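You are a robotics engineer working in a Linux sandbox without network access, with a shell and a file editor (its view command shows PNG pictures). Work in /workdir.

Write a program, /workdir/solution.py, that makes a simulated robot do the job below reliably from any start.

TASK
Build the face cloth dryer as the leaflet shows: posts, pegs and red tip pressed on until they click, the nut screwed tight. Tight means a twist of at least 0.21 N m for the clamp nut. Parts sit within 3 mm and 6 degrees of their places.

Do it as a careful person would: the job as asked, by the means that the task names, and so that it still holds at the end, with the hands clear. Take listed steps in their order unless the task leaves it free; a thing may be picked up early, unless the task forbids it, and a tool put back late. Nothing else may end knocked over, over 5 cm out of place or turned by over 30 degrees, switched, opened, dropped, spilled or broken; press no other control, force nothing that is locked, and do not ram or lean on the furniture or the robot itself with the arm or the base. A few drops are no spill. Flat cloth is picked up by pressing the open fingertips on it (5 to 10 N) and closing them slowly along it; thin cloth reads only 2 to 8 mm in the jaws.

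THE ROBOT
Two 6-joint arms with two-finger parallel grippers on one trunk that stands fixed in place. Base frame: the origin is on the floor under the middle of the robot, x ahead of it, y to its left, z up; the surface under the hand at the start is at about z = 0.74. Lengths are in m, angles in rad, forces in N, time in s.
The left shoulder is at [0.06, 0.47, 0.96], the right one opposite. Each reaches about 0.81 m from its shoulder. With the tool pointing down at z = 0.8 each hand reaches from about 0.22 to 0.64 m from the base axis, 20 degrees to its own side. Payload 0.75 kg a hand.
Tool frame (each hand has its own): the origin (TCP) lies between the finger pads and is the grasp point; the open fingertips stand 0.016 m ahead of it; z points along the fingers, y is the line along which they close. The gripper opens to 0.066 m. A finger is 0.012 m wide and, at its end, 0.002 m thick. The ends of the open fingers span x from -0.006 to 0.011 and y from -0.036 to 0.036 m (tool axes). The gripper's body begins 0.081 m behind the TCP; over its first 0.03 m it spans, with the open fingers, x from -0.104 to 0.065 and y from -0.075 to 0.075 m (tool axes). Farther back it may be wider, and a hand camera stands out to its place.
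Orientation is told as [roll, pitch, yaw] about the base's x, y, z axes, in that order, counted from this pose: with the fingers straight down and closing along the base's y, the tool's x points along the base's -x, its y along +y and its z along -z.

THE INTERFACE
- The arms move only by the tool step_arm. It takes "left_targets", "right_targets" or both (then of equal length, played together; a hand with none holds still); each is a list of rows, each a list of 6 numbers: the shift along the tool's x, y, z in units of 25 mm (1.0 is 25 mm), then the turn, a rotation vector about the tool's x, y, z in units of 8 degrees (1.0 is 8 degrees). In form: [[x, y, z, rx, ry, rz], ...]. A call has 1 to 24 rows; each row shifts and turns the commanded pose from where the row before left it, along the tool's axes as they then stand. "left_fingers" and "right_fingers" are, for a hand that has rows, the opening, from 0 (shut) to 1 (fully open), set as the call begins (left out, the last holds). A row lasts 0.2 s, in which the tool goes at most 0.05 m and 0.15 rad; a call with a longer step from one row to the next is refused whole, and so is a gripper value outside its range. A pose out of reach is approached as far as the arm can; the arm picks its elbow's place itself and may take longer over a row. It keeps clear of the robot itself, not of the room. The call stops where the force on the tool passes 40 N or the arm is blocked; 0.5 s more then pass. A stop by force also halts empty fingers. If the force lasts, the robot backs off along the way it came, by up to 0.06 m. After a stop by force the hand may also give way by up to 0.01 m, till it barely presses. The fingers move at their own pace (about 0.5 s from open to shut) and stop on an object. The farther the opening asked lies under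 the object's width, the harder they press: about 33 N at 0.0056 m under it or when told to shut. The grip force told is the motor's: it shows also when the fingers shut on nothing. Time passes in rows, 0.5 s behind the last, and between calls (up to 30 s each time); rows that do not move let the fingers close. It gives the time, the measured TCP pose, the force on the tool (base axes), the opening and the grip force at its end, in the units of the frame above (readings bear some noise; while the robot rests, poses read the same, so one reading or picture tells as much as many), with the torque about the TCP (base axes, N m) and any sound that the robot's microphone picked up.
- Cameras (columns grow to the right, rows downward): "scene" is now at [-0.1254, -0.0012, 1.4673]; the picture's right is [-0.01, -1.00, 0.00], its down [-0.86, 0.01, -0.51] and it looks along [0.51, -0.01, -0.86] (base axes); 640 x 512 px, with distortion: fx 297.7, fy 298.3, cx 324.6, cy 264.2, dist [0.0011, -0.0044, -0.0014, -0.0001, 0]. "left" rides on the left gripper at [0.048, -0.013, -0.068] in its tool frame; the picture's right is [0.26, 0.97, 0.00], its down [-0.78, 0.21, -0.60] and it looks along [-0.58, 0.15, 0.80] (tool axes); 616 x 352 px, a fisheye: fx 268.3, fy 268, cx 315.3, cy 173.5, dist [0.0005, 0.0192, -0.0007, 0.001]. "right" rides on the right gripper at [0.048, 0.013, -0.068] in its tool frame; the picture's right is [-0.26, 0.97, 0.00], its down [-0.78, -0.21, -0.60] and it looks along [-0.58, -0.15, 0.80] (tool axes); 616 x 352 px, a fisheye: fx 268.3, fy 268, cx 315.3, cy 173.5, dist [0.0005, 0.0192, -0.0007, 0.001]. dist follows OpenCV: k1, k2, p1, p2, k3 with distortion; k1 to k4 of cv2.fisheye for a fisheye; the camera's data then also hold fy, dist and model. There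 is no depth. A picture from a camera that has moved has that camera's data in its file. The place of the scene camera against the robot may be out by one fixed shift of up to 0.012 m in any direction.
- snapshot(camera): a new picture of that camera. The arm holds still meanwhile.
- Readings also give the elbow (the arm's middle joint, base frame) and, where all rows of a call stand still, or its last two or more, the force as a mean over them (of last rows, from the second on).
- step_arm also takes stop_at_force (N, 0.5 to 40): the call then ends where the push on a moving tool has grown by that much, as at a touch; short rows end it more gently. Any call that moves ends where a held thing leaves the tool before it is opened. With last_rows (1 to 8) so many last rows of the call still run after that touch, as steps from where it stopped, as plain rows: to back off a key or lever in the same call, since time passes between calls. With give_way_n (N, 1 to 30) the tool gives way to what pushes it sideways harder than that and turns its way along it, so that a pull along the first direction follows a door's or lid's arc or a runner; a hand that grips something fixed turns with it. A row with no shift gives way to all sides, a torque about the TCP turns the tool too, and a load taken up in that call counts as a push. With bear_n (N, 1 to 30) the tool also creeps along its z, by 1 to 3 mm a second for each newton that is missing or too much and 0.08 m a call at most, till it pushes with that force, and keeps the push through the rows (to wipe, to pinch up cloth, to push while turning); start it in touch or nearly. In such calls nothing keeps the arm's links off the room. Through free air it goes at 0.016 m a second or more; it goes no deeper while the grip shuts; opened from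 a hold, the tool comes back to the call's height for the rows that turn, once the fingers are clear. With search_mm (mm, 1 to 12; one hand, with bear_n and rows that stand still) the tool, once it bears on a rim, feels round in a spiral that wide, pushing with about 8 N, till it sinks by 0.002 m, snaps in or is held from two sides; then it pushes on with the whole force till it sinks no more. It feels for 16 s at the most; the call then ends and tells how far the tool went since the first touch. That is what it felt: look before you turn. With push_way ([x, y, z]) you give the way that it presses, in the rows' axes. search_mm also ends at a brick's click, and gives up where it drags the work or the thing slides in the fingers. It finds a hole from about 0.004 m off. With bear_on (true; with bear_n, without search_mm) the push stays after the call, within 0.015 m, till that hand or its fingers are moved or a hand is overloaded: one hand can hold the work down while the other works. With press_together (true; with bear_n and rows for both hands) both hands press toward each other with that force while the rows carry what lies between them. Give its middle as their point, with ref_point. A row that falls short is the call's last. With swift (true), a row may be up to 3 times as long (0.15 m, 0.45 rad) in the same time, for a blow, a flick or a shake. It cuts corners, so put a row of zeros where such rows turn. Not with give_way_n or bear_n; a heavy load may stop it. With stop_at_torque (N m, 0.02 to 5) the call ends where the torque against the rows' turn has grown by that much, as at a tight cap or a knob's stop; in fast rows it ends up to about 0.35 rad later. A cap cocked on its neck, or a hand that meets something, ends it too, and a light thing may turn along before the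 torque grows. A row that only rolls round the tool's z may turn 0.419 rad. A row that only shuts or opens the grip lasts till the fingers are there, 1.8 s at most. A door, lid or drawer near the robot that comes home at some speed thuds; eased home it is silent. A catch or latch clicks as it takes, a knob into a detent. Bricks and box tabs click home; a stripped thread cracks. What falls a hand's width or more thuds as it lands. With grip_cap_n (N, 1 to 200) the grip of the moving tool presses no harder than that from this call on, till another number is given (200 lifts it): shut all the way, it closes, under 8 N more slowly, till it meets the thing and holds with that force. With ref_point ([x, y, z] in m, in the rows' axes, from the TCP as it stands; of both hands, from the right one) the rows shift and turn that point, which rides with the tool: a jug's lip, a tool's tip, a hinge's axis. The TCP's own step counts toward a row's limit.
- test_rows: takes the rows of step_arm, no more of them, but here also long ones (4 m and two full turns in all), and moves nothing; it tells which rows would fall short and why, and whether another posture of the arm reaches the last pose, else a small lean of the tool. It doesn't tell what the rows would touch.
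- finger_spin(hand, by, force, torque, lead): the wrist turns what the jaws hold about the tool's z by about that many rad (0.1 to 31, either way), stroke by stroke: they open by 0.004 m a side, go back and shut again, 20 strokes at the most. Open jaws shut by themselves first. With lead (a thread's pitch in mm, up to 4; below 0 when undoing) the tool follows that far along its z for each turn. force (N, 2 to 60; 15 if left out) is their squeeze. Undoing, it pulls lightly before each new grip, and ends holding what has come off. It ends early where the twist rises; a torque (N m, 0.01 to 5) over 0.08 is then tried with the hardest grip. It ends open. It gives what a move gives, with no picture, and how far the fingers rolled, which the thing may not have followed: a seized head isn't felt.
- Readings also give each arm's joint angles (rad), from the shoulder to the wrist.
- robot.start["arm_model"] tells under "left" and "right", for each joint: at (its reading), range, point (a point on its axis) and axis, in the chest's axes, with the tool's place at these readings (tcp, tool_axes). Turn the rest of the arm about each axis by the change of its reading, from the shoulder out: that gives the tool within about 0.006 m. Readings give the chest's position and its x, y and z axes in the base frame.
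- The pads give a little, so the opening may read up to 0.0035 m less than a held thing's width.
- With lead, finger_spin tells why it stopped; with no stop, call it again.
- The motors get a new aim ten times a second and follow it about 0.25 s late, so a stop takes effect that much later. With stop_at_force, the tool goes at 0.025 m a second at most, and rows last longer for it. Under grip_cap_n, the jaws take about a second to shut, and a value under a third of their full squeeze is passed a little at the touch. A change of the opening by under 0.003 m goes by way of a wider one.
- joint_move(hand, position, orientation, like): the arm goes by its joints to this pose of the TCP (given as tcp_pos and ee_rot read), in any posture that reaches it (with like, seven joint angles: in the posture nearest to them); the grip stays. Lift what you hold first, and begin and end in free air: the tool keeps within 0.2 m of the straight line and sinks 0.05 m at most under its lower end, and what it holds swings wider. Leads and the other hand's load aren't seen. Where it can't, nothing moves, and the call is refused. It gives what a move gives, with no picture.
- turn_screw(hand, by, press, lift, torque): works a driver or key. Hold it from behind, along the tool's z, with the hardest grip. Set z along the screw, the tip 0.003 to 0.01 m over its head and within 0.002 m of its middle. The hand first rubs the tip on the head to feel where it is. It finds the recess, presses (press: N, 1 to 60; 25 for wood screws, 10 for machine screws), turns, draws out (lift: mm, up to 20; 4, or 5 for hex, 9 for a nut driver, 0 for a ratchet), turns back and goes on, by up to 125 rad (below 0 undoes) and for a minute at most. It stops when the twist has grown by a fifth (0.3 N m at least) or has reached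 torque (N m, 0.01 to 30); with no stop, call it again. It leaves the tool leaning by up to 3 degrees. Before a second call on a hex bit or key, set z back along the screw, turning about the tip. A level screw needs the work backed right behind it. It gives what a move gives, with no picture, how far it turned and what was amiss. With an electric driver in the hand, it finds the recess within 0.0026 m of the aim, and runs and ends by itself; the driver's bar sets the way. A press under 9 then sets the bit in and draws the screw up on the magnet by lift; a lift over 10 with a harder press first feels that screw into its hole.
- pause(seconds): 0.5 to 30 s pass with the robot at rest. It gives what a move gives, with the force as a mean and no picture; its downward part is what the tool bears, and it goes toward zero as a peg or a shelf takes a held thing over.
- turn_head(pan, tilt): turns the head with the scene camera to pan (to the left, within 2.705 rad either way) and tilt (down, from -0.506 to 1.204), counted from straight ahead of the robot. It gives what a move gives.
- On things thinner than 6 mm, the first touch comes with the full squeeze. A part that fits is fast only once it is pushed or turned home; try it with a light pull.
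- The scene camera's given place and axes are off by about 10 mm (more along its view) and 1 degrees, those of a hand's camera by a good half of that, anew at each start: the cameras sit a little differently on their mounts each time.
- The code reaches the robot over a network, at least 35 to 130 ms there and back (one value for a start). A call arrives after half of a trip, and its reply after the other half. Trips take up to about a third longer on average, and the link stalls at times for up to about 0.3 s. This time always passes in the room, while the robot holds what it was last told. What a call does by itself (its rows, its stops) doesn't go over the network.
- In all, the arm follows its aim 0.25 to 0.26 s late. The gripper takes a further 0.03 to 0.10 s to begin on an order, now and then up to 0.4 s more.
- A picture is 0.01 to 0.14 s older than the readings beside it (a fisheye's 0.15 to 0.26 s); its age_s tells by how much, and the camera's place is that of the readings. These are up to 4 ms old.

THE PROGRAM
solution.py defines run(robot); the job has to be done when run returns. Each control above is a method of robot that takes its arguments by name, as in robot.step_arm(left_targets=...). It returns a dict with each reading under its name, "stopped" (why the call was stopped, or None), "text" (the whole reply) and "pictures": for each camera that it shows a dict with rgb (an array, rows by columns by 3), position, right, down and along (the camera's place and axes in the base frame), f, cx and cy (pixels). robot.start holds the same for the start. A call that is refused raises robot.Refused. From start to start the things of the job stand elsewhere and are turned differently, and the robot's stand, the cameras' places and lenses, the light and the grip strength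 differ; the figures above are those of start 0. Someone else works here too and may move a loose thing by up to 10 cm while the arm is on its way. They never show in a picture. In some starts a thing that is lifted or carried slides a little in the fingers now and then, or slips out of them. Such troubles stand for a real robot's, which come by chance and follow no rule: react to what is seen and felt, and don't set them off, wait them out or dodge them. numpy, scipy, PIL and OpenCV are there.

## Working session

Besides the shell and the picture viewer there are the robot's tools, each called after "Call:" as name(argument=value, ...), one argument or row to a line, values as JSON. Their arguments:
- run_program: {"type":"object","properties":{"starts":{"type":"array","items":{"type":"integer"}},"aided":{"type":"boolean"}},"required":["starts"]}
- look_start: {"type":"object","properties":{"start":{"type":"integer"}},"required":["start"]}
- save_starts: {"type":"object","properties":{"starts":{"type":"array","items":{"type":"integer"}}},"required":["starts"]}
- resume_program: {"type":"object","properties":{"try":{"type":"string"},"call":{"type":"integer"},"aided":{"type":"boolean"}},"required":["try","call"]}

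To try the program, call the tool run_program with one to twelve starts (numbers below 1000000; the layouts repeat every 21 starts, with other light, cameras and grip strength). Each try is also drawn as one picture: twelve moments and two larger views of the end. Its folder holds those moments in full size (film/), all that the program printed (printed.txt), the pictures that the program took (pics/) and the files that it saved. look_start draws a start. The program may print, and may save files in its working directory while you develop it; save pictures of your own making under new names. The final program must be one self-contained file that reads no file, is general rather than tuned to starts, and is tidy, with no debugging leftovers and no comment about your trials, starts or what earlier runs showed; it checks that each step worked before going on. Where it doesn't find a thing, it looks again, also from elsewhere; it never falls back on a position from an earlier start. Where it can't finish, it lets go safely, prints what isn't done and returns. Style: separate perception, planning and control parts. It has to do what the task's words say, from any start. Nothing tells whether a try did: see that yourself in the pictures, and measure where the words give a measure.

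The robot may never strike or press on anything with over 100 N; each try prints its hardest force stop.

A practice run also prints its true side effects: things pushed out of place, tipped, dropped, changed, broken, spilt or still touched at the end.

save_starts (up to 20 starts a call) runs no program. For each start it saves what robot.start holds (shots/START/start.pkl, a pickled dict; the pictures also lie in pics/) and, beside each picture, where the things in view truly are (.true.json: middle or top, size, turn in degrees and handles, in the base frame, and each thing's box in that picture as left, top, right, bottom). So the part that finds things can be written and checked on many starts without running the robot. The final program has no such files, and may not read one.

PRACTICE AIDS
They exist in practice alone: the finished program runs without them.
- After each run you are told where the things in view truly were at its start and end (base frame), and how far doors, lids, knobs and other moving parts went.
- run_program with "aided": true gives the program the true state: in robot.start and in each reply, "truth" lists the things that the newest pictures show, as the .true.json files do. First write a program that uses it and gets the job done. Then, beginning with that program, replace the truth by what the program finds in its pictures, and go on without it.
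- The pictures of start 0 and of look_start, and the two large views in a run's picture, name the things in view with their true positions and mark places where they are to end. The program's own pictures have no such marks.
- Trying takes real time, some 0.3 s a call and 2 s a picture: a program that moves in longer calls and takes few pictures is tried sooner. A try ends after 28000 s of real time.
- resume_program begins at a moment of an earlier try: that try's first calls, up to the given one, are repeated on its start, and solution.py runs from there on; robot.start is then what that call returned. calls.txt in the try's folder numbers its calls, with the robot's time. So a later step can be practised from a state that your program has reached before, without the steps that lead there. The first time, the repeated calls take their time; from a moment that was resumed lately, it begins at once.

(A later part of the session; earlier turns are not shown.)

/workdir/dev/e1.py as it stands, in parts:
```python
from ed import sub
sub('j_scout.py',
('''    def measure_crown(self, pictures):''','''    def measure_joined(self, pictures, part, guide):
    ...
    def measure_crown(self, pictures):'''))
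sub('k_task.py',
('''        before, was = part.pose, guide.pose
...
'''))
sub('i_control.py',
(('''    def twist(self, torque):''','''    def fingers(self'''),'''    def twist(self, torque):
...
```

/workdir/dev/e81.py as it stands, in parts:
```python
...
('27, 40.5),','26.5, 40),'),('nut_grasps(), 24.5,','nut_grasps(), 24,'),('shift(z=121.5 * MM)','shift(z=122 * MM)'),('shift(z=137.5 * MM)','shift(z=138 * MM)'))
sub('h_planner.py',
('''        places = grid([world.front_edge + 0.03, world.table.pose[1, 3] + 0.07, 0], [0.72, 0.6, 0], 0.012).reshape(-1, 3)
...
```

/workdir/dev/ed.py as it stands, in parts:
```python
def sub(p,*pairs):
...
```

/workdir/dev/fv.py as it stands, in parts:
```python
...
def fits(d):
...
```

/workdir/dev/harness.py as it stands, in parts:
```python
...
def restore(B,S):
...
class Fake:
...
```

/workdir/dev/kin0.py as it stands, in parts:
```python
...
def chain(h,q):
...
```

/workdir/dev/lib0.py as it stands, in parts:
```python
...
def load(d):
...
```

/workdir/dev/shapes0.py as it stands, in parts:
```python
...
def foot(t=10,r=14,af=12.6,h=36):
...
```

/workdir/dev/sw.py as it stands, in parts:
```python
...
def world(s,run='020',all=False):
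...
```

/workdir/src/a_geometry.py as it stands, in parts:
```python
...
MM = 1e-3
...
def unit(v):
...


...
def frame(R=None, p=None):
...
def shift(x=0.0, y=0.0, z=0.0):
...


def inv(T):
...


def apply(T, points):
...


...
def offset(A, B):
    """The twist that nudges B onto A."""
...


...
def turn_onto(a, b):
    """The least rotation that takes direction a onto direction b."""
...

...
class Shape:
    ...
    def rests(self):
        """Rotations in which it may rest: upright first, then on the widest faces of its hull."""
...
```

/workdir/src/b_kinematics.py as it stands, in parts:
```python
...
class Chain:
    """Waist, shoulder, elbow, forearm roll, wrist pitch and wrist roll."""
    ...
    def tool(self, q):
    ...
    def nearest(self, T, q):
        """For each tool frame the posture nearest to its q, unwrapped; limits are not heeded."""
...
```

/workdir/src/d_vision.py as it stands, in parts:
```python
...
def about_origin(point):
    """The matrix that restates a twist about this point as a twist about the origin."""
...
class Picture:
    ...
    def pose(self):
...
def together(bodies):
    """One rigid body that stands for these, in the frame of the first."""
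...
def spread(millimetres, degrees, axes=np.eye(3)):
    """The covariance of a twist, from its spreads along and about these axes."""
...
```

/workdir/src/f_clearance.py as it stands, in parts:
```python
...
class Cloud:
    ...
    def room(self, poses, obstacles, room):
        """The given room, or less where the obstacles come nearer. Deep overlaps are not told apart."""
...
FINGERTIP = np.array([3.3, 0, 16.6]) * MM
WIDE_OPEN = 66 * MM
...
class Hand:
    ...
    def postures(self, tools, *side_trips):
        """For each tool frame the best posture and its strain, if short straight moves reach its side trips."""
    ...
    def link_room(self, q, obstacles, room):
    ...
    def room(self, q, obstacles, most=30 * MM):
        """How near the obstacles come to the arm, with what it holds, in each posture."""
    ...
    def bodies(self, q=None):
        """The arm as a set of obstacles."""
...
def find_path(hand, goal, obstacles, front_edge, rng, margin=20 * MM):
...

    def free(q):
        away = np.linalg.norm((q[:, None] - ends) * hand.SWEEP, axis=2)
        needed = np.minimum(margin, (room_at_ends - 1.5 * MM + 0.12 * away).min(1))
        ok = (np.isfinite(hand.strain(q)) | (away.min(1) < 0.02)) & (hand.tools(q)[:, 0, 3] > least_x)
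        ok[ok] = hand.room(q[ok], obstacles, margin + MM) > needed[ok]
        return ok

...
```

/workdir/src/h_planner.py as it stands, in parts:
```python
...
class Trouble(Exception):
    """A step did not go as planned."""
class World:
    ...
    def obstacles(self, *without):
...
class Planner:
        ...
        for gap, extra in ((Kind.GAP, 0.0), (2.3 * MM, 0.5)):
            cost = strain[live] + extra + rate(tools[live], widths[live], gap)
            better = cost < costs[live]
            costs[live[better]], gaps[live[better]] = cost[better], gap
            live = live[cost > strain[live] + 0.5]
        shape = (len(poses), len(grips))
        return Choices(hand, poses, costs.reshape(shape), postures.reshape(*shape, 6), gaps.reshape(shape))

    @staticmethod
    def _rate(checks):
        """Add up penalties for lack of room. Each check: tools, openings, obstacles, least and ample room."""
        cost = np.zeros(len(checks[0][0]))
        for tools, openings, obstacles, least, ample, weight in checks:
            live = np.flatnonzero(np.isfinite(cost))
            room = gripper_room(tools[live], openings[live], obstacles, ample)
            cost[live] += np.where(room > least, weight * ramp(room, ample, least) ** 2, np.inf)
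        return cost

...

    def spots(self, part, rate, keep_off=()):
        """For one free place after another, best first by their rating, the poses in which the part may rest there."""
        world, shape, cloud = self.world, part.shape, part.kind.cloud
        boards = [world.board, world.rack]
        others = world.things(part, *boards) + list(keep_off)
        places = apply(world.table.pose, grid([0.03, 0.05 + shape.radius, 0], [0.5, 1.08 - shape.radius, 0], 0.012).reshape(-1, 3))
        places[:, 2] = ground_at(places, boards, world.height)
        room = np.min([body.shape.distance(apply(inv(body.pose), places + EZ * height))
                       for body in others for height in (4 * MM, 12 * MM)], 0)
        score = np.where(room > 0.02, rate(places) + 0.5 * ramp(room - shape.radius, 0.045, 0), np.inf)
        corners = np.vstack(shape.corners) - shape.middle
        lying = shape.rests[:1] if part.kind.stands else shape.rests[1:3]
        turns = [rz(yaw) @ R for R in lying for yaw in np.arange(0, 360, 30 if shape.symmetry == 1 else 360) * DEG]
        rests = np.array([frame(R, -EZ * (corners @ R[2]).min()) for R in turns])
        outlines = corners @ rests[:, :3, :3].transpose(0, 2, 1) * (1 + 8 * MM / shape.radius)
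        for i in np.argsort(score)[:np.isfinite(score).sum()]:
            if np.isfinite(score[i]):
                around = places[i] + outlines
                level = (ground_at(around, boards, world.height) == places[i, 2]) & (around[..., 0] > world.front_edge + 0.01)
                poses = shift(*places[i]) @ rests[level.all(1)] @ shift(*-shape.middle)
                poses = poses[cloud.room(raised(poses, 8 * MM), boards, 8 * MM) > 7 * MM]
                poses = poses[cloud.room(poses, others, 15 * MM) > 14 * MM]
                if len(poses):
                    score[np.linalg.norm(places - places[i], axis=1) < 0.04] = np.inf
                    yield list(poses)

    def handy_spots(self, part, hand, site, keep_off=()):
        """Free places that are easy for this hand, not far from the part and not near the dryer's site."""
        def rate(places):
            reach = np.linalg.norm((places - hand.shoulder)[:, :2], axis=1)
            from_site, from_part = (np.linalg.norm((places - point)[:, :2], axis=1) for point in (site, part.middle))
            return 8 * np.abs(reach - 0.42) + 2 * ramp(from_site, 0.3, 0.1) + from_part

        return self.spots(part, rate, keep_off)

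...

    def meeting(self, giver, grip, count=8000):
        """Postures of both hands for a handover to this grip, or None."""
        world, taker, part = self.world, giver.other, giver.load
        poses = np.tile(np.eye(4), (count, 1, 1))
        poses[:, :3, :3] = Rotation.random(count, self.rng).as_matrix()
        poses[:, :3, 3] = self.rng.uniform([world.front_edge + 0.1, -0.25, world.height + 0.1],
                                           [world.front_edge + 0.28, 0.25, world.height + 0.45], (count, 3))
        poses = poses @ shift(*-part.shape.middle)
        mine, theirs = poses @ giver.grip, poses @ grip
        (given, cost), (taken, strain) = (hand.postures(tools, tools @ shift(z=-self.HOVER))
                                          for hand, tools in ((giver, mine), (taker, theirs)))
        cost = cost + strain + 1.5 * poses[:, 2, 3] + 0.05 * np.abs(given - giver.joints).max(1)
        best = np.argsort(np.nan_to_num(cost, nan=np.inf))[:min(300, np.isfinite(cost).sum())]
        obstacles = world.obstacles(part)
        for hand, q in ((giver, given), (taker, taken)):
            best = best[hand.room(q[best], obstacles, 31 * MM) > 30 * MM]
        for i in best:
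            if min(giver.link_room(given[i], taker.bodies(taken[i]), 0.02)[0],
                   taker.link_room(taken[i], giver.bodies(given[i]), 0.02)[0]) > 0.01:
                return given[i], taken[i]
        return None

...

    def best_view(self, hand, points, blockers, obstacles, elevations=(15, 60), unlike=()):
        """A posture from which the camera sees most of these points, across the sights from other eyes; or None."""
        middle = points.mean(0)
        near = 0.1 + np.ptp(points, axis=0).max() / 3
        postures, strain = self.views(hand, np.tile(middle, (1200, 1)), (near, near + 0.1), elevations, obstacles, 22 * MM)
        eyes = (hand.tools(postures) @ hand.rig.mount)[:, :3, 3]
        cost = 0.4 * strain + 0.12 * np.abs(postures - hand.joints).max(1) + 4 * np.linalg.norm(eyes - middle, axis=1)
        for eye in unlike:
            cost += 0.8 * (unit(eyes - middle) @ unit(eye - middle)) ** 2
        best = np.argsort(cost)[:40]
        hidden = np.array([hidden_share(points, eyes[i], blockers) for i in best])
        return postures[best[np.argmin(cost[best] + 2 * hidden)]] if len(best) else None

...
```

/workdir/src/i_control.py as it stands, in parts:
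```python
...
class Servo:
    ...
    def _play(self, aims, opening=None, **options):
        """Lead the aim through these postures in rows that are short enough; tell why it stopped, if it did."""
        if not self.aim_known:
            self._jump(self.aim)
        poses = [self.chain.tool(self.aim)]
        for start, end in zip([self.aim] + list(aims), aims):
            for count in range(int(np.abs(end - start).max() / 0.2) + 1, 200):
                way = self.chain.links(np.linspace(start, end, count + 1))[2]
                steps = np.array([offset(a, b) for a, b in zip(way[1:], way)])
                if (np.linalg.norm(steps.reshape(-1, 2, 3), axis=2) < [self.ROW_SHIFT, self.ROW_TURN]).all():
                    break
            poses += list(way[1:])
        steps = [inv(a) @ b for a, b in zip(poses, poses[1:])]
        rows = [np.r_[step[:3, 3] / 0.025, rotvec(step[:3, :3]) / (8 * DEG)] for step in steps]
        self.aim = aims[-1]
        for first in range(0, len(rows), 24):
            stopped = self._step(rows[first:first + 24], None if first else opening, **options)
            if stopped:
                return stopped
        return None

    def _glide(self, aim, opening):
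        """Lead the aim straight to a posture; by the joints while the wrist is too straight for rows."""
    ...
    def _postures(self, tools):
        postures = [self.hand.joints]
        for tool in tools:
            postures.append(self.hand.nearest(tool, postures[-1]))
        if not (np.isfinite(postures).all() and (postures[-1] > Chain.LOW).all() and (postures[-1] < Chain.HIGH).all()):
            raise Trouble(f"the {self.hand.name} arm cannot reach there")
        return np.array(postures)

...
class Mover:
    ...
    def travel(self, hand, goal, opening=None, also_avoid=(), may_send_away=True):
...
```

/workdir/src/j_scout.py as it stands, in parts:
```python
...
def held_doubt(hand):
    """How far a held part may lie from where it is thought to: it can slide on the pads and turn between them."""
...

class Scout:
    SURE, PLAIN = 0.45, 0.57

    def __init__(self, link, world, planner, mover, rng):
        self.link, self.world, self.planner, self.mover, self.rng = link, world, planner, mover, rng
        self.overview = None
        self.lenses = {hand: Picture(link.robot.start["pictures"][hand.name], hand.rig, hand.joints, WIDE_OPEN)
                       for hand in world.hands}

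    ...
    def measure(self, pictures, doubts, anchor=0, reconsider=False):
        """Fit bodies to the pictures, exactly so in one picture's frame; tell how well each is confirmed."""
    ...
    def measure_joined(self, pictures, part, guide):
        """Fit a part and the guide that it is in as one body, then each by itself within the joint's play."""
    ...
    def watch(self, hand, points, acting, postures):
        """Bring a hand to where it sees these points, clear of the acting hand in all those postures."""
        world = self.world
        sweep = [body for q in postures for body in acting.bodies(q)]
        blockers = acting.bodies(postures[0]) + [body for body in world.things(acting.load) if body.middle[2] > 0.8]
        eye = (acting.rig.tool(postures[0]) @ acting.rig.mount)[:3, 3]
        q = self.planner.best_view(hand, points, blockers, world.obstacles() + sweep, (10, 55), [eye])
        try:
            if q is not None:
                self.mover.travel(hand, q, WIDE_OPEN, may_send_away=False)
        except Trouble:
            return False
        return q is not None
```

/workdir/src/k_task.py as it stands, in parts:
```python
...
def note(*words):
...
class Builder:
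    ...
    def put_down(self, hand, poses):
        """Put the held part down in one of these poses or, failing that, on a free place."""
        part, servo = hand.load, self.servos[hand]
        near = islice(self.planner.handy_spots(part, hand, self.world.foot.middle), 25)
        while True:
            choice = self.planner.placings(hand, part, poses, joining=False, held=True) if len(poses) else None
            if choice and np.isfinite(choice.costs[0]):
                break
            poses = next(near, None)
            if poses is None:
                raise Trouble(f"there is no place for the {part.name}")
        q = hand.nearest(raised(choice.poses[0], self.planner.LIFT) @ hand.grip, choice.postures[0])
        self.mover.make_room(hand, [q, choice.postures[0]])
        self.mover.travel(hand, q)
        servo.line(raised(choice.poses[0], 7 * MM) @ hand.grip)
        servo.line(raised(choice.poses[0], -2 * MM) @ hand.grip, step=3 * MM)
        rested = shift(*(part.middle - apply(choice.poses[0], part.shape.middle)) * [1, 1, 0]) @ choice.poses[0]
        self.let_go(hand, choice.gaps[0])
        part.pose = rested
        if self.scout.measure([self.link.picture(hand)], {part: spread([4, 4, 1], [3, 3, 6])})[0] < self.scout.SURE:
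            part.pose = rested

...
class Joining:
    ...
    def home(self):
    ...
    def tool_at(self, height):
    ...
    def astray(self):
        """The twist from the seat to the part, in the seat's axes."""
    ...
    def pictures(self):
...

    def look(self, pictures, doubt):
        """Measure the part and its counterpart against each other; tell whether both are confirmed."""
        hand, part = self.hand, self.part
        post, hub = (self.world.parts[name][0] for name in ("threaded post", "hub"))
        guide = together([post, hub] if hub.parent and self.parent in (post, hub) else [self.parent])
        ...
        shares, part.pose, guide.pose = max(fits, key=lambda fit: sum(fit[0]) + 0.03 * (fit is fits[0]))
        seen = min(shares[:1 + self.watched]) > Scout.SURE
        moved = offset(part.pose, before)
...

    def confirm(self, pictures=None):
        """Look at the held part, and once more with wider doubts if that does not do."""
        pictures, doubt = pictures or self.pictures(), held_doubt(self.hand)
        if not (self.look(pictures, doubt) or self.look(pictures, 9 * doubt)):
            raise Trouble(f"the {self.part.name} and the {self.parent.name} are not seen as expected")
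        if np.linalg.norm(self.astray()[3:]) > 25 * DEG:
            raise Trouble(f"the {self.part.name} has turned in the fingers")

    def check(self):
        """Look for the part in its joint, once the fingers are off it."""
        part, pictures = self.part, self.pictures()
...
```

View /workdir/v/a.png

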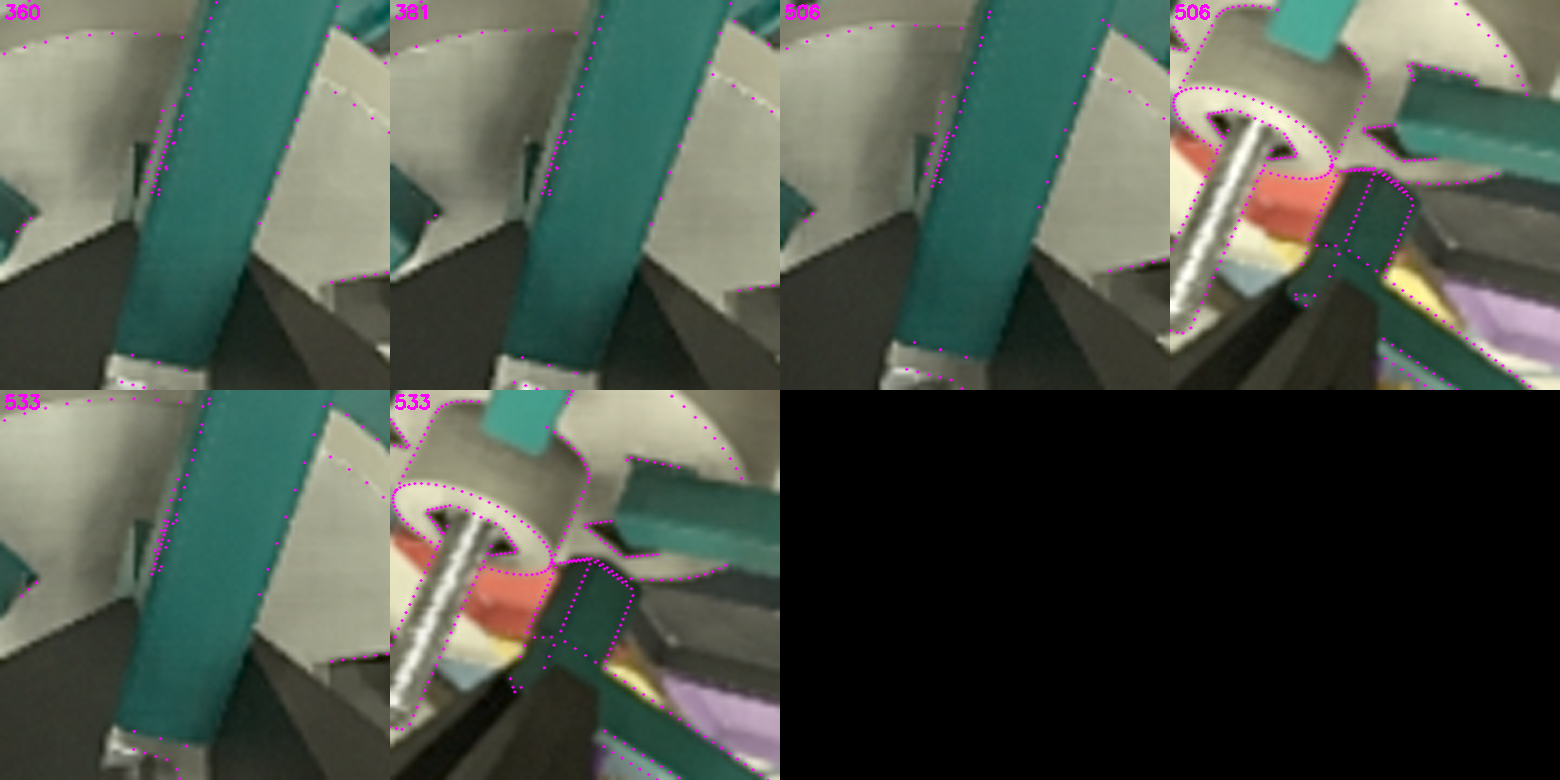

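```bash
cd /workdir/dev; cat > t93.py <<'E'
from fv import *
rows={}
for d in sorted(glob.glob('/workdir/runs/02[67]*')):
    F=fits(d); B=Builder(Fake(pickle.load(open('/workdir/shots/0/start.pkl','rb')))) if 'B' not in globals() else B
    parts=[p for ps in B.world.parts.values() for p in ps]; last=None
    for f in F:
        restore(B,f['after']); p=parts[list(f['doubts'])[0]]
        h=next((h for h in B.world.hands if h.load is p),None)
        if not h or len(f['doubts'])<2: last=None; continue
        G=inv(h.tool)@p.pose   # part in tool
        if p.name in('arm','peg'):
            k=np.abs(G[1,:3]).argmax(); a=G[:3,k]*np.sign(G[1,k]); mid={'arm':[0,0,4.95],'peg':[7.6,0,8]}[p.name][k]*MM
            tip=apply(inv(G),FINGERTIP); dy=(mid-tip[k])*np.sign(G[1,k])/MM
            key=(p.name,k); v=(np.degrees(a[2]),-np.degrees(a[0]),dy)
        else:
            a=G[:3,2]; t=(FINGERTIP-G[:3,3])@a; c=G[:3,3]+t*a; key=(p.name,9); v=(np.degrees(a[1]),0,c[1]/MM)
        if last!=(p,h): rows.setdefault(key,[]).append([d[-10:],f['n'],h.name[0],len(f['pics']),[]])
        rows[key][-1][-1].append((f['r'][0],)+v); last=(p,h)
for key,rs in rows.items():
    if key[0]=='arm':
        print(key)
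        for r in rs:
            v=np.array(r[-1]); print('  ',*r[:4],'n',len(v),'sup %.2f'%v[:,0].mean(),'first',np.round(v[0,1:],1),'mean',np.round(v[:,1:].mean(0),1))
    else:
        v=np.array([np.mean(r[-1][:2],0) for r in rs]); print(key,len(v),'mean',np.round(v.mean(0),1),'sd',np.round(v.std(0),1),'max',np.round(np.abs(v).max(0),1))
E
python t93.py
```

```text
('dish', 9) 12 mean [ 0.7 -0.2  0.   0.3] sd [0.1 0.2 0.  0.2] max [0.9 0.5 0.  0.6]
('short post', 9) 8 mean [0.8 0.1 0.  0.2] sd [0.  0.4 0.  0.3] max [0.8 0.7 0.  0.6]
('coupler', 9) 8 mean [ 0.8 -0.2  0.   0.2] sd [0.  0.3 0.  0.2] max [0.9 0.6 0.  0.6]
('threaded post', 9) 8 mean [0.8 0.2 0.  0.3] sd [0.  0.4 0.  0.2] max [0.8 0.9 0.  0.7]
('hub', 9) 13 mean [ 0.7 -0.2  0.   0.3] sd [0.  0.3 0.  0.3] max [0.8 0.6 0.  0.8]
('arm', np.int64(2))
   026_start4 356 r 2 n 7 sup 0.69 first [2.1 0.6 1.1] mean [ 3.8 -0.1  0.9]
   026_start4 425 r 2 n 3 sup 0.58 first [-1.7  1.6  1.2] mean [-2.6  1.9  1.3]
   026_start5 310 r 2 n 3 sup 0.69 first [0.6 0.5 0. ] mean [ 1.4 -0.   0.1]
   026_start5 346 l 2 n 3 sup 0.69 first [-4.   0.9 -0.2] mean [-0.8  0.6 -0.5]
   026_start6 295 r 2 n 3 sup 0.86 first [3.  0.1 0.1] mean [ 4.7 -0.3  0.1]
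   026_start6 330 l 2 n 3 sup 0.65 first [ 1.   0.3 -0.2] mean [ 2.  -0.1 -0.4]
   027_start0 483 r 2 n 2 sup 0.61 first [-0.3  0.   0.2] mean [1.7 0.1 0.1]
   027_start0 495 r 2 n 2 sup 0.73 first [ 5.3 -0.8 -0.1] mean [ 5.4 -0.8 -0.1]
   027_start0 516 r 2 n 2 sup 0.66 first [-2.9  2.6 -0.4] mean [-3.1  2.8 -0.3]
   027_start0 530 r 2 n 2 sup 0.64 first [-4.   2.5 -0.2] mean [-3.8  2.1 -0.2]
   027_start1 272 r 2 n 2 sup 0.72 first [ 1.8  0.1 -0.1] mean [ 2.5  0.2 -0.2]
   027_start1 286 r 2 n 2 sup 0.82 first [ 2.7 -1.  -0.3] mean [ 2.6 -1.  -0.3]
   027_start1 309 r 2 n 2 sup 0.78 first [ 2.9 -0.4  0.4] mean [ 3.1 -0.4  0.4]
   027_start1 322 r 2 n 2 sup 0.80 first [ 4.  -1.2  0.3] mean [ 4.3 -1.3  0.3]
   027_start1 433 r 2 n 3 sup 0.66 first [ 3.9 -2.8 -1. ] mean [ 5.2 -3.5 -1. ]
   027_start1 457 r 2 n 2 sup 0.62 first [ 7.2 -3.5 -1. ] mean [ 5.9 -2.3 -0.8]
   027_start3 350 r 2 n 2 sup 0.69 first [-0.5  0.3  0.1] mean [-1.1  0.1  0. ]
   027_start3 364 r 2 n 2 sup 0.78 first [-0.6 -0.3 -0. ] mean [-1.8 -0.3 -0.2]
   027_start3 387 r 2 n 2 sup 0.56 first [ 0.4 -0.1 -0.1] mean [ 0.7  0.1 -0.2]
   027_start3 401 r 2 n 2 sup 0.66 first [-0.2 -1.1 -0. ] mean [ 0.2 -1.1 -0. ]
   027_start3 520 r 2 n 2 sup 0.60 first [1.6 0.3 0.2] mean [1.3 0.3 0.2]
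   027_start3 532 r 2 n 2 sup 0.71 first [0.6 1.  0.4] mean [0.5 1.  0.4]
   027_start7 357 r 2 n 2 sup 0.74 first [0.5 0.  0.5] mean [0.7 0.  0.5]
   027_start7 369 r 2 n 2 sup 0.80 first [ 4.7 -1.2  0.2] mean [ 4.7 -1.2  0.2]
   027_start7 393 r 2 n 2 sup 0.73 first [-3.4 -0.1  0.2] mean [-1.4  0.2  0.2]
   027_start7 406 r 2 n 2 sup 0.73 first [-0.9 -1.   0.4] mean [-1.1 -1.   0.4]
   027_start7 428 r 2 n 2 sup 0.72 first [ 1.  -0.5 -0.1] mean [ 1.4 -0.7 -0.1]
   027_start7 439 r 2 n 2 sup 0.76 first [ 0.6 -1.8  0. ] mean [ 1.3 -2.3  0.1]
('cover', 9) 7 mean [0.7 0.2 0.  0.3] sd [0.  0.4 0.  0.4] max [0.7 1.  0.  1. ]
('nut', 9) 5 mean [ 0.7 -0.6  0.   0.3] sd [0.  1.1 0.  0.3] max [0.8 2.  0.  0.7]
('red tip', 9) 5 mean [ 0.8  1.1  0.  -0.1] sd [0.1 1.1 0.  0.2] max [0.9 2.1 0.  0.5]
('peg', np.int64(1)) 12 mean [ 0.7 -0.6 -0.1  0.3] sd [0.  1.3 1.1 0.5] max [0.8 3.9 3.3 1.4]
('peg', np.int64(0)) 10 mean [ 0.7 -1.3 -0.1  0.5] sd [0.  2.1 2.1 0.3] max [0.7 7.  6.1 0.9]
('arm', np.int64(1))
   027_start0 422 r 2 n 5 sup 0.66 first [ 6.4 -0.1 -0.4] mean [ 7.1 -0.5 -0.3]
   027_start0 462 r 2 n 2 sup 0.80 first [ 4.4 -0.  -0.4] mean [ 2.4 -0.2 -0.3]
   027_start0 600 r 1 n 3 sup 0.73 first [ 2.5 -0.2 -0.7] mean [ 1.6  0.  -0.6]
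   027_start0 621 r 1 n 2 sup 0.82 first [ 1.6 -0.2 -0.5] mean [ 1.4  0.  -0.5]
   027_start0 666 r 2 n 3 sup 0.62 first [3.3 1.3 0. ] mean [ 3.   1.4 -0.3]
   027_start0 687 r 2 n 2 sup 0.81 first [-1.3  1.6  0.1] mean [-1.7  0.5 -0.2]
   027_start0 735 r 2 n 2 sup 0.67 first [-0.4  0.8 -0.1] mean [-1.9 -0.2  0.3]
   027_start1 352 l 1 n 9 sup 0.82 first [-6.9 -0.   0.5] mean [-7.  -0.   0.6]
   027_start1 494 l 2 n 9 sup 0.62 first [-6.8 -0.4  0.6] mean [-7.  -0.2  0.7]
   027_start1 567 l 2 n 2 sup 0.79 first [-6.5  0.3  0.1] mean [-3.9  0.2  0.3]
   027_start1 609 l 2 n 2 sup 0.76 first [1.4 0.1 0.6] mean [1.4 0.2 0.6]
   027_start1 622 l 2 n 2 sup 0.80 first [2.  0.6 0.5] mean [2.  0.6 0.5]
   027_start3 582 r 2 n 20 sup 0.55 first [8.3 0.7 0.2] mean [7.1 0.6 0. ]
   027_start3 725 r 2 n 2 sup 0.72 first [1.7 0.6 1. ] mean [1.2 0.5 0.4]
   027_start3 770 r 1 n 2 sup 0.71 first [ 0.4 -0.6  0.2] mean [ 0.5 -0.8  0.2]
   027_start3 780 r 1 n 2 sup 0.87 first [ 1.7 -0.2 -0.1] mean [ 1.7 -0.2 -0.1]
   027_start3 823 r 2 n 3 sup 0.76 first [0.1 1.3 0. ] mean [-0.3  0.6 -0.1]
   027_start3 846 r 2 n 2 sup 0.74 first [-0.9  1.2  0.1] mean [-0.8  1.2  0.1]
   027_start7 488 r 2 n 2 sup 0.76 first [-1.4 -0.1  0.2] mean [-0.8 -0.3  0.2]
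   027_start7 500 r 2 n 2 sup 0.79 first [ 1.4  0.1 -0.1] mean [ 1.1  0.2 -0.1]
   027_start7 562 r 2 n 2 sup 0.70 first [-2.1 -0.2 -0. ] mean [-2.  -0.1  0.1]
   027_start7 575 r 2 n 2 sup 0.73 first [-2.2 -0.1 -0.1] mean [-2.2 -0.1 -0.1]
   027_start7 623 r 2 n 2 sup 0.71 first [-3.9 -0.3 -0.1] mean [-4.1 -0.3  0. ]
   027_start7 637 r 2 n 2 sup 0.64 first [-6.3 -0.1  0.6] mean [-6.5 -0.1  0.6]
```

```bash
cd /workdir/dev; sed -n '/^def arm_shape/,/^def cover_shape/p;/^def peg_shape/,/^def [a-z]*_shape/p;/^def leaflet_shape/,/^$/p' ../src/c_shapes.py | head -70; grep -n "rests" ../src/a_geometry.py; cat mock.py; ls ../runs/027_start1/*.pkl | tail -4; ls ../v/ck_w*
```

```text
def arm_shape(h=9.7, w=8.6, tw=9.75, tl=10.85, td=15.9, pr=3.3, ph=10.9, px=94.4, end=99.8, start=5.2, f=0.2, c=1.0, t=1.0, pf=0.7):
    s = Shape(1.2, spine=frame(ry(np.pi / 2), np.array([end - start, 0, h]) / 2 * MM))
    s.spigot(lambda inset: rectangle(inset - tl / 2, tl / 2 - inset, inset - tw / 2, tw / 2 - inset), 0, -td, c, t)
    s.cylinder(pr, h, h + ph, pf, rims=(1,), at=shift(px))
    s.spacing = 2.5
    s.prism(rectangle(-start, end, -w / 2, w / 2), 0, h, f)
    return s.done()


def peg_shape(xb=15.9, top=27.9, L=63.6, w=10.3, jo=4.5, ji=0.2, to=7.8, ti=5.1, mi=2.0, mo=6.15, ch=13.7, r=7.5, f=0.1, sink=3.9):
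def peg_shape(xb=15.9, top=27.9, L=63.6, w=10.3, jo=4.5, ji=0.2, to=7.8, ti=5.1, mi=2.0, mo=6.15, ch=13.7, r=7.5, f=0.1, sink=3.9):
    s = Shape(1.3, spine=shift(xb * MM, 0, (top - L / 2) * MM))
    s = Shape(1.3, spine=shift(xb * MM, 0, (top - L / 2) * MM))
    s.cylinder(r, 0, ch, f)
    s.cylinder(r, 0, ch, f)
    s.circle(sink, 0, -1, hole=True)
    s.circle(sink, 0, -1, hole=True)
    s.block(6, xb - 4, -3, 3, 2, ch - 2)
    s.block(6, xb - 4, -3, 3, 2, ch - 2)
    s.spacing = 1.8
    s.spacing = 1.8
    for side in (1, -1):
    for side in (1, -1):
        sections = ((top - L, ji, jo), (top - L / 2, mi, mo), (top, ti, to))
        sections = ((top - L, ji, jo), (top - L / 2, mi, mo), (top, ti, to))
        s.loft([(z, rectangle(*sorted([side * a, side * b]), -w / 2, w / 2)) for z, a, b in sections], at=shift(xb))
        s.loft([(z, rectangle(*sorted([side * a, side * b]), -w / 2, w / 2)) for z, a, b in sections], at=shift(xb))
    return s.done()
    return s.done()




def short_post_shape(lb=22, lt=16, ab=14, at=12, body=19, c=1.5, t=1.5, L=133):
def short_post_shape(lb=22, lt=16, ab=14, at=12, body=19, c=1.5, t=1.5, L=133):
    s = Shape(1.5, symmetry=6)
    s = Shape(1.5, symmetry=6)
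    s.spigot(lambda inset: hexagon(ab - 2 * inset), lb, 0, c, t)
    s.spigot(lambda inset: hexagon(ab - 2 * inset), lb, 0, c, t)
    s.spigot(lambda inset: hexagon(at - 2 * inset), L - lt, L, c, t)
    s.spigot(lambda inset: hexagon(at - 2 * inset), L - lt, L, c, t)
    s.spacing = 2.5
    s.spacing = 2.5
    s.prism(hexagon(body), lb, L - lt)
    s.prism(hexagon(body), lb, L - lt)
    return s.done()
    return s.done()




def threaded_post_shape(lb=16, ab=13, zh=91.6, zt=126, af=14, r=3.9, body=19, c=1.4, t=1.4, L=162):
def threaded_post_shape(lb=16, ab=13, zh=91.6, zt=126, af=14, r=3.9, body=19, c=1.4, t=1.4, L=162):
    s = Shape(1.5, symmetry=6)
    s = Shape(1.5, symmetry=6)
    s.spigot(lambda inset: hexagon(ab - 2 * inset), lb, 0, c, t)
    s.spigot(lambda inset: hexagon(ab - 2 * inset), lb, 0, c, t)
    s.spigot(lambda inset: hexagon(af - 2 * inset), zh, zt, c, t)
    s.spigot(lambda inset: hexagon(af - 2 * inset), zh, zt, c, t)
    s.cylinder(r, zt, L, 1, rims=(1,))
    s.cylinder(r, zt, L, 1, rims=(1,))
    s.spacing = 2.5
    s.spacing = 2.5
    s.prism(hexagon(body), lb, zh)
    s.prism(hexagon(body), lb, zh)
    return s.done()
    return s.done()



274:    def rests(self):
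"""kinematic mock: mock.py START... ; log in /workdir/v/mock_N.txt"""
from harness import *
def mocked(s,tag='w',d='/workdir/v'):
    B=offline(d,'%s%s'%(tag,s)); W=B.world; T=[0]; B.T=T; B.worst=[]
    B.width=0
    def put(sv,q):
        h=sv.hand; h.joints=q
        if h.load: h.load.pose=h.tool@inv(h.grip)
    for sv in B.servos.values():
        sv.dead_band=lambda q:np.zeros((2,6)); sv.forget_aim(); sv.aim_known=True
        def play(aims,opening=None,sv=sv,**k):
            h=sv.hand; way=np.vstack([np.linspace(a,b,int(np.abs(b-a)@h.SWEEP/.006)+2) for a,b in zip([sv.aim]+list(aims),aims)])
            if opening is not None: h.opening=opening
            ob=[b for b in W.obstacles(h.load,h.other.load,B.target)+h.other.bodies()]
            tools=h.tools(way); r=h.link_room(way,ob,gripper_room(tools,h.opening,ob))
            if r.min()<-.5*MM:
                i=r.argmin(); who=[b.name for b in ob if h.link_room(way[i:i+1],[b],gripper_room(tools[i:i+1],h.opening,[b]))[0]<-.5*MM]; core.note('## HIT',h.name,who,'%.1f'%(r.min()/MM)); B.worst.append(who[0])
            if not np.isfinite(h.strain(way)).all(): core.note('## STRAIN',h.name,way[~np.isfinite(h.strain(way))][0])
            T[0]+=.6+.2*sum(max(1,np.abs(b-a).max()/.135) for a,b in zip([sv.aim]+list(aims),aims)); sv.aim=aims[-1]; put(sv,aims[-1])
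        def jump(aim,sv=sv): play([aim],sv=sv); sv.aim_known=True; return True
        def fingers(o,sv=sv,**k): sv.hand.opening=o or B.width; T[0]+=1.2
        def press(*a,**k): T[0]+=1
        def roll(a,step=.4,sv=sv,**k):
            sv._play([sv.aim+[0,0,0,0,0,a]]); return 'torque' if k else None
        sv._play,sv._jump,sv.fingers,sv.press,sv.roll=play,jump,fingers,press,roll
    def push(J,h,f):
        J.servo.line(J.tool_at(max(h-4*MM,0))); T[0]+=2; B.link.clicks+=h<4*MM and J.kind.clicks
    core.Joining.push=push; B.link.reading={h+'_wrist_torque':0 for h in ('left','right')}
    B.target=None; c=B.close_on
    def close_on(hand,part,g,w,*a): B.width,B.target=w,part; return c(hand,part,g,w,*a)
    B.close_on=close_on
    def picture(h): T[0]+=.3
    B.link.picture=picture; B.scout.measure=lambda p,d,**k:[.9]*len(d); B.scout.search_missing=lambda *a:None
    return B
if __name__=='__main__':
  for s in sys.argv[1:]:
    out=open('/workdir/v/mock_%s.txt'%s,'w',buffering=1); B=mocked(s); W=B.world; t0=time.process_time(); tr=[]; B.PATIENCE=3
    core.note=lambda *w:print('[%.0fs %.0fc]'%(B.T[0],time.process_time()-t0),*w,file=out)
    def pr(*w): core.note('!!',*w); tr.append(str(w[-1])); pickle.dump(dict(state(B),start=B.link.robot.start,n=0),open('/workdir/v/ck_t%s.pkl'%s,'wb'))
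    core.print=pr
    try: B.build()
    except Exception: core.note(traceback.format_exc()); tr.append(traceback.format_exc()[-200:])
    txt=open('/workdir/v/mock_%s.txt'%s).read()
    print(s,'%.0fs %.0fc'%(B.T[0],time.process_time()-t0),'open',[(n,len(p)) for n,p in W.open_steps()][:1],'meets',txt.count('meet '),'looks',txt.count('look '),'hits',B.worst,sorted(set(tr)),flush=True)
../runs/027_start1/ck_trouble633.pkl
../runs/027_start1/ck_trouble634.pkl
../runs/027_start1/fits.pkl
../runs/027_start1/log.pkl
../v/ck_w1.pkl
../v/ck_w10.pkl
../v/ck_w11.pkl
../v/ck_w12.pkl
../v/ck_w2.pkl
../v/ck_w3.pkl
../v/ck_w4.pkl
../v/ck_w5.pkl
../v/ck_w6.pkl
../v/ck_w7.pkl
../v/ck_w8.pkl
../v/ck_w9.pkl
```

```bash
cd /workdir/dev; sed -n 272,285p ../src/a_geometry.py; sed -n '/def jacobian/,/^$/p' ../src/b_kinematics.py; sed -n '/^def spread/,/^$/p' ../src/*.py; cat > e2.py <<'E'
from ed import sub
sub('j_scout.py',
('''class Scout:''','''def square_up(hand):
    """Lay the pads flat on a part that is held for joining, with its axis along or across them; tell the doubt that is left."""
    part, closing, tip = hand.load, hand.tool[:3, 1], apply(hand.tool, FINGERTIP)
    axis = part.pose[:3, 2]
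    along = abs(axis @ closing) > 0.7
    across = hand.tool[:3, 2] if along else unit(axis - closing * (axis @ closing))
    part.pose = frame(turn_onto(axis, closing * np.sign(axis @ closing) if along else across), tip) @ shift(*-tip) @ part.pose
    hand.grip, to_middle = inv(part.pose) @ hand.tool, about_origin(tip - part.middle)
    turns = [0.7, 8, 0.7 if along else 3]
    return to_middle @ spread([3, 0.7, 3], turns, np.c_[np.cross(closing, across), closing, across]) @ to_middle.T


class Scout:'''))
sub('k_task.py',
(('''    def look(self, pictures, doubt):''','''        seen = min(shares'''),'''    def look(self, pictures, *doubts):
        """Measure the part and its counterpart against each other; tell whether both are confirmed.

        Of the fits with each of the doubts, a later one has to be plainly better to be preferred.
        """
        hand, part, scout = self.hand, self.part, self.builder.scout
        post, hub = (self.world.parts[name][0] for name in ("threaded post", "hub"))
        guide = together([post, hub] if hub.parent and self.parent in (post, hub) else [self.parent])
        before, was, fits = part.pose, guide.pose, []
        if self.inside:
            part.pose = shift(*self.home[:3, :2] @ -self.astray()[:2]) @ before
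            fits.append((scout.measure_joined(pictures, part, guide), part.pose, guide.pose))
        for doubt in doubts:
            part.pose, guide.pose = before, was
            shares = scout.measure(pictures, {part: doubt, guide: spread([2.5, 2.5, 2], [0.8, 0.8, 3])})
            fits.append((shares, part.pose, guide.pose))
        note("  fits", *[np.round(fit[0], 2) for fit in fits]) if len(fits) > 1 else None
        shares, part.pose, guide.pose = fits[np.argmax([sum(fit[0]) - 0.04 * i for i, fit in enumerate(fits)])]
'''),
('''        pictures, doubt = pictures or self.pictures(), held_doubt(self.hand)
        if not (self.look(pictures, doubt) or self.look(pictures, 9 * doubt)):
''','''        pictures, doubt = pictures or self.pictures(), square_up(self.hand)
        if not (self.look(pictures, doubt / 16, doubt) or self.look(pictures, 4 * doubt, 9 * held_doubt(self.hand))):
'''),
('''            raise Trouble(f"the {self.part.name} has turned in the fingers")
''','''            raise Trouble(f"the {self.part.name} has turned in the fingers")
        if not (self.inside or np.isfinite(self.hand.strain(self.hand.nearest(self.tool_at(0), self.hand.joints)))):
            raise Trouble(f"the {self.part.name} cannot be joined as it lies in the fingers")
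'''),
('''        near = islice(self.planner.handy_spots(part, hand, self.world.foot.middle), 25)
''','''        near = chain(*(islice(self.planner.handy_spots(part, hand, self.world.foot.middle, anyhow=anyhow), 15) for anyhow in (False, True)))
'''))
sub('h_planner.py',
('def spots(self, part, rate, keep_off=()):','def spots(self, part, rate, keep_off=(), anyhow=False):'),
('lying = shape.rests[:1] if part.kind.stands else shape.rests[1:3]','lying = shape.rests[:1] if part.kind.stands else shape.rests if anyhow else shape.rests[1:3]'),
('def handy_spots(self, part, hand, site, keep_off=()):','def handy_spots(self, part, hand, site, keep_off=(), anyhow=False):'),
('return self.spots(part, rate, keep_off)','return self.spots(part, rate, keep_off, anyhow)'),
('count=8000','count=12000'),('[world.front_edge + 0.28, 0.25, world.height + 0.45]','[world.front_edge + 0.28, 0.25, world.height + 0.52]'),
(('''        best = np.argsort(np.nan_to_num(cost, nan=np.inf))''','''        return None

    def views'''),'''        order, obstacles = np.argsort(np.nan_to_num(cost, nan=np.inf))[:np.isfinite(cost).sum()], world.obstacles(part)
        for first in range(0, len(order), 300):
            best = order[first:first + 300]
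            for hand, q in ((giver, given), (taker, taken)):
                best = best[hand.room(q[best], obstacles, 31 * MM) > 30 * MM]
            for i in best:
                if min(giver.link_room(given[i], taker.bodies(taken[i]), 0.02)[0],
                       taker.link_room(taken[i], giver.bodies(given[i]), 0.02)[0]) > 0.01:
                    return given[i], taken[i]
'''),
('''    def best_view(self, hand, points, blockers, obstacles, elevations=(15, 60), unlike=()):''','''    def best_view(self, hand, points, blockers, obstacles, eye, depth):'''),
('''across the sights from other eyes; or None''','''across the sight from another eye; or None'''),
('(near, near + 0.1), elevations, obstacles, 22 * MM)','(near, near + depth), (10, 60), obstacles, 22 * MM)'),
('''        for eye in unlike:
            cost += 0.8''','''        cost += 0.8'''))
sub('j_scout.py',
(('''        q = self.planner.best_view(hand''',None),'''        for depth in (0.1, 0.15, 0.25):
            q = self.planner.best_view(hand, points, blockers, world.obstacles() + sweep, eye, depth)
            try:
                if q is not None:
                    self.mover.travel(hand, q, WIDE_OPEN, may_send_away=False)
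                    return True
            except Trouble as trouble:
                print("a view is left out:", trouble)
        return False
'''))
sub('f_clearance.py',
('''    @staticmethod
    def strain(q):''','''    def toward(self, tool, q):
        """The posture near q for a frame; if that is out of reach, one that gives up the frame's turn before its place."""
        exact, weights = self.nearest(tool, q), np.repeat([1, 0.03], 3)
        if np.isfinite(exact).all() and (exact > Chain.LOW).all() and (exact < Chain.HIGH).all() and exact[2] > 0.3:
            return exact
        low, high = np.minimum(q, Chain.LOW + [0.03, 0.03, 0.3, 0.03, 0.03, 0.03]), np.maximum(q, Chain.HIGH - 0.03)
        return least_squares(lambda x: np.r_[weights * offset(tool, self.rig.tool(x)), 0.005 * (x - q)], q, bounds=(low - 1e-6, high + 1e-6)).x

    @staticmethod
    def strain(q):'''),
('''(away.min(1) < 0.02))''','''(away.min(1) < leeway))'''),
('''
    def free(q):''','''    leeway = 0.02 if np.isfinite(hand.strain(ends)).all() else 0.1

    def free(q):'''))
sub('i_control.py',
('''            postures.append(self.hand.nearest(tool, postures[-1]))
        if not (np.isfinite(postures).all() and (postures[-1] > Chain.LOW).all() and (postures[-1] < Chain.HIGH).all()):
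            raise Trouble(f"the {self.hand.name} arm cannot reach there")
''','''            postures.append(self.hand.toward(tool, postures[-1]))
'''))
E
python e2.py; cat core.py | head -30; grep -n "best_view" ../src/*.py; head -12 ../src/a_geometry.py
```

```text
    @cached_property
    def rests(self):
        """Rotations in which it may rest: upright first, then on the widest faces of its hull."""
        hull = ConvexHull(np.vstack(self.corners))
        a, b, c = hull.points[hull.simplices].transpose(1, 0, 2)
        downs = [-EZ]
        for i in np.argsort(-np.linalg.norm(np.cross(b - a, c - a), axis=1)):
            if len(downs) < 8 and all(angle_between(hull.equations[i, :3], down) > 0.45 for down in downs):
                downs.append(hull.equations[i, :3])
        return np.array([turn_onto(down, -EZ) for down in downs])

    @cached_property
    def turn_scale(self):
    def jacobian(self, q, point):
        """How a point that rides with the tool, and the tool's turn, follow the joints; in base axes."""
        elbow, wrist, T = (x[0] for x in self.links(q))
        side, fore = rz(q[0])[:, 1], unit(wrist - elbow)
        axes = np.array([EZ, side, side, fore, rot(fore * q[3]) @ side, T[:3, 2]])
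        pivots = np.array([self.shoulder, self.shoulder, elbow, wrist, wrist, wrist])
        return np.vstack([np.cross(axes, point - pivots).T, axes.T])

def spread(millimetres, degrees, axes=np.eye(3)):
    """The covariance of a twist, from its spreads along and about these axes."""
    both = np.kron(np.eye(2), axes)
    sigma = np.r_[np.broadcast_to(millimetres, 3) * MM, np.broadcast_to(degrees, 3) * DEG]
    return both @ np.diag(sigma ** 2) @ both.T

"""dev: executes the src modules in one namespace"""
import glob,sys,os,pickle,time
sys.path.insert(0,'/workdir/dev')
from view import shots,mosaic,crop
from lib0 import load,Log,extra
for _f in sorted(glob.glob('/workdir/src/[a-z]_*.py')): exec(compile(open(_f).read(),_f,'exec'))
np.set_printoptions(precision=3,suppress=True,linewidth=200)
def tcp_of(r,h):
    a=r[h+'_ee_rot']; return frame(rz(a[2])@ry(a[1])@rx(a[0])@np.diag([-1.,1,-1]),r[h+'_tcp_pos'])
def q_of(r,h,ch):
    s=-1 if h=='left' else 1
    return ch.nearest(tcp_of(r,h),np.array(r[h+'_joint angles'])[[0,1,3,4,5,6]]*[s,1,1,s,1,s])
def rigs_of(start):
    R={h:Rig(inv(tcp_of(start,h))@camera_frame(start['pictures'][h]),Chain((.06,y,.96))) for h,y in (('left',.47),('right',-.47))}
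    R['scene']=Rig(camera_frame(start['pictures']['scene'])); return R
def pic_of(s,R):
    h=s['cam']
    return Picture(s['pic'],R[h]) if h=='scene' else Picture(s['pic'],R[h],q_of(s['r'],h,R[h].chain),s['r'][h+'_opening'])
def draw(pic,bodies,z=1,box=None,gamma=.8,fingers=False,others=()):
    a=[Edges(pic,b.shape,b.pose,in_the_way(pic,b,list(bodies)+list(others))).pixels for b in bodies if b.pose is not None]
    if fingers: a+=[Edges(pic,FINGER,pic.tool@f,known=pic.in_lens).pixels for f in finger_frames(pic.opening)]
    a=np.vstack(a+[np.zeros((0,2))])
    if box=='auto' and len(a): box=(*np.maximum(a.min(0).astype(int)-10,0),*(a.max(0).astype(int)+11))
    if box is None or box=='auto': box=(0,0,*pic.size)
    x0,y0,x1,y1=box; im=(255*(pic.rgb[y0:y1,x0:x1]/255.)**gamma).astype(np.uint8)
    if z>20: z=z/max(im.shape)
    im=cv2.resize(im,None,fx=z,fy=z,interpolation=cv2.INTER_CUBIC)
    for u in a: cv2.circle(im,tuple((((u-[x0,y0]+.5)*z-.5)*16).astype(int).tolist()),8 if z<1.6 else 14,(255,0,255),-1,cv2.LINE_AA,4)
    return im
def darkmask(P):
../src/h_planner.py:313:    def best_view(self, hand, points, blockers, obstacles, eye, depth):
../src/j_scout.py:234:            q = self.planner.best_view(hand, points, blockers, world.obstacles() + sweep, eye, depth)
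from contextlib import contextmanager
from functools import cached_property
from itertools import islice, product

import cv2
import numpy as np
from scipy.linalg import block_diag
from scipy.ndimage import binary_dilation
from scipy.sparse.csgraph import dijkstra
from scipy.spatial import ConvexHull, cKDTree
from scipy.spatial.transform import Rotation
from scipy.stats import theilslopes
```

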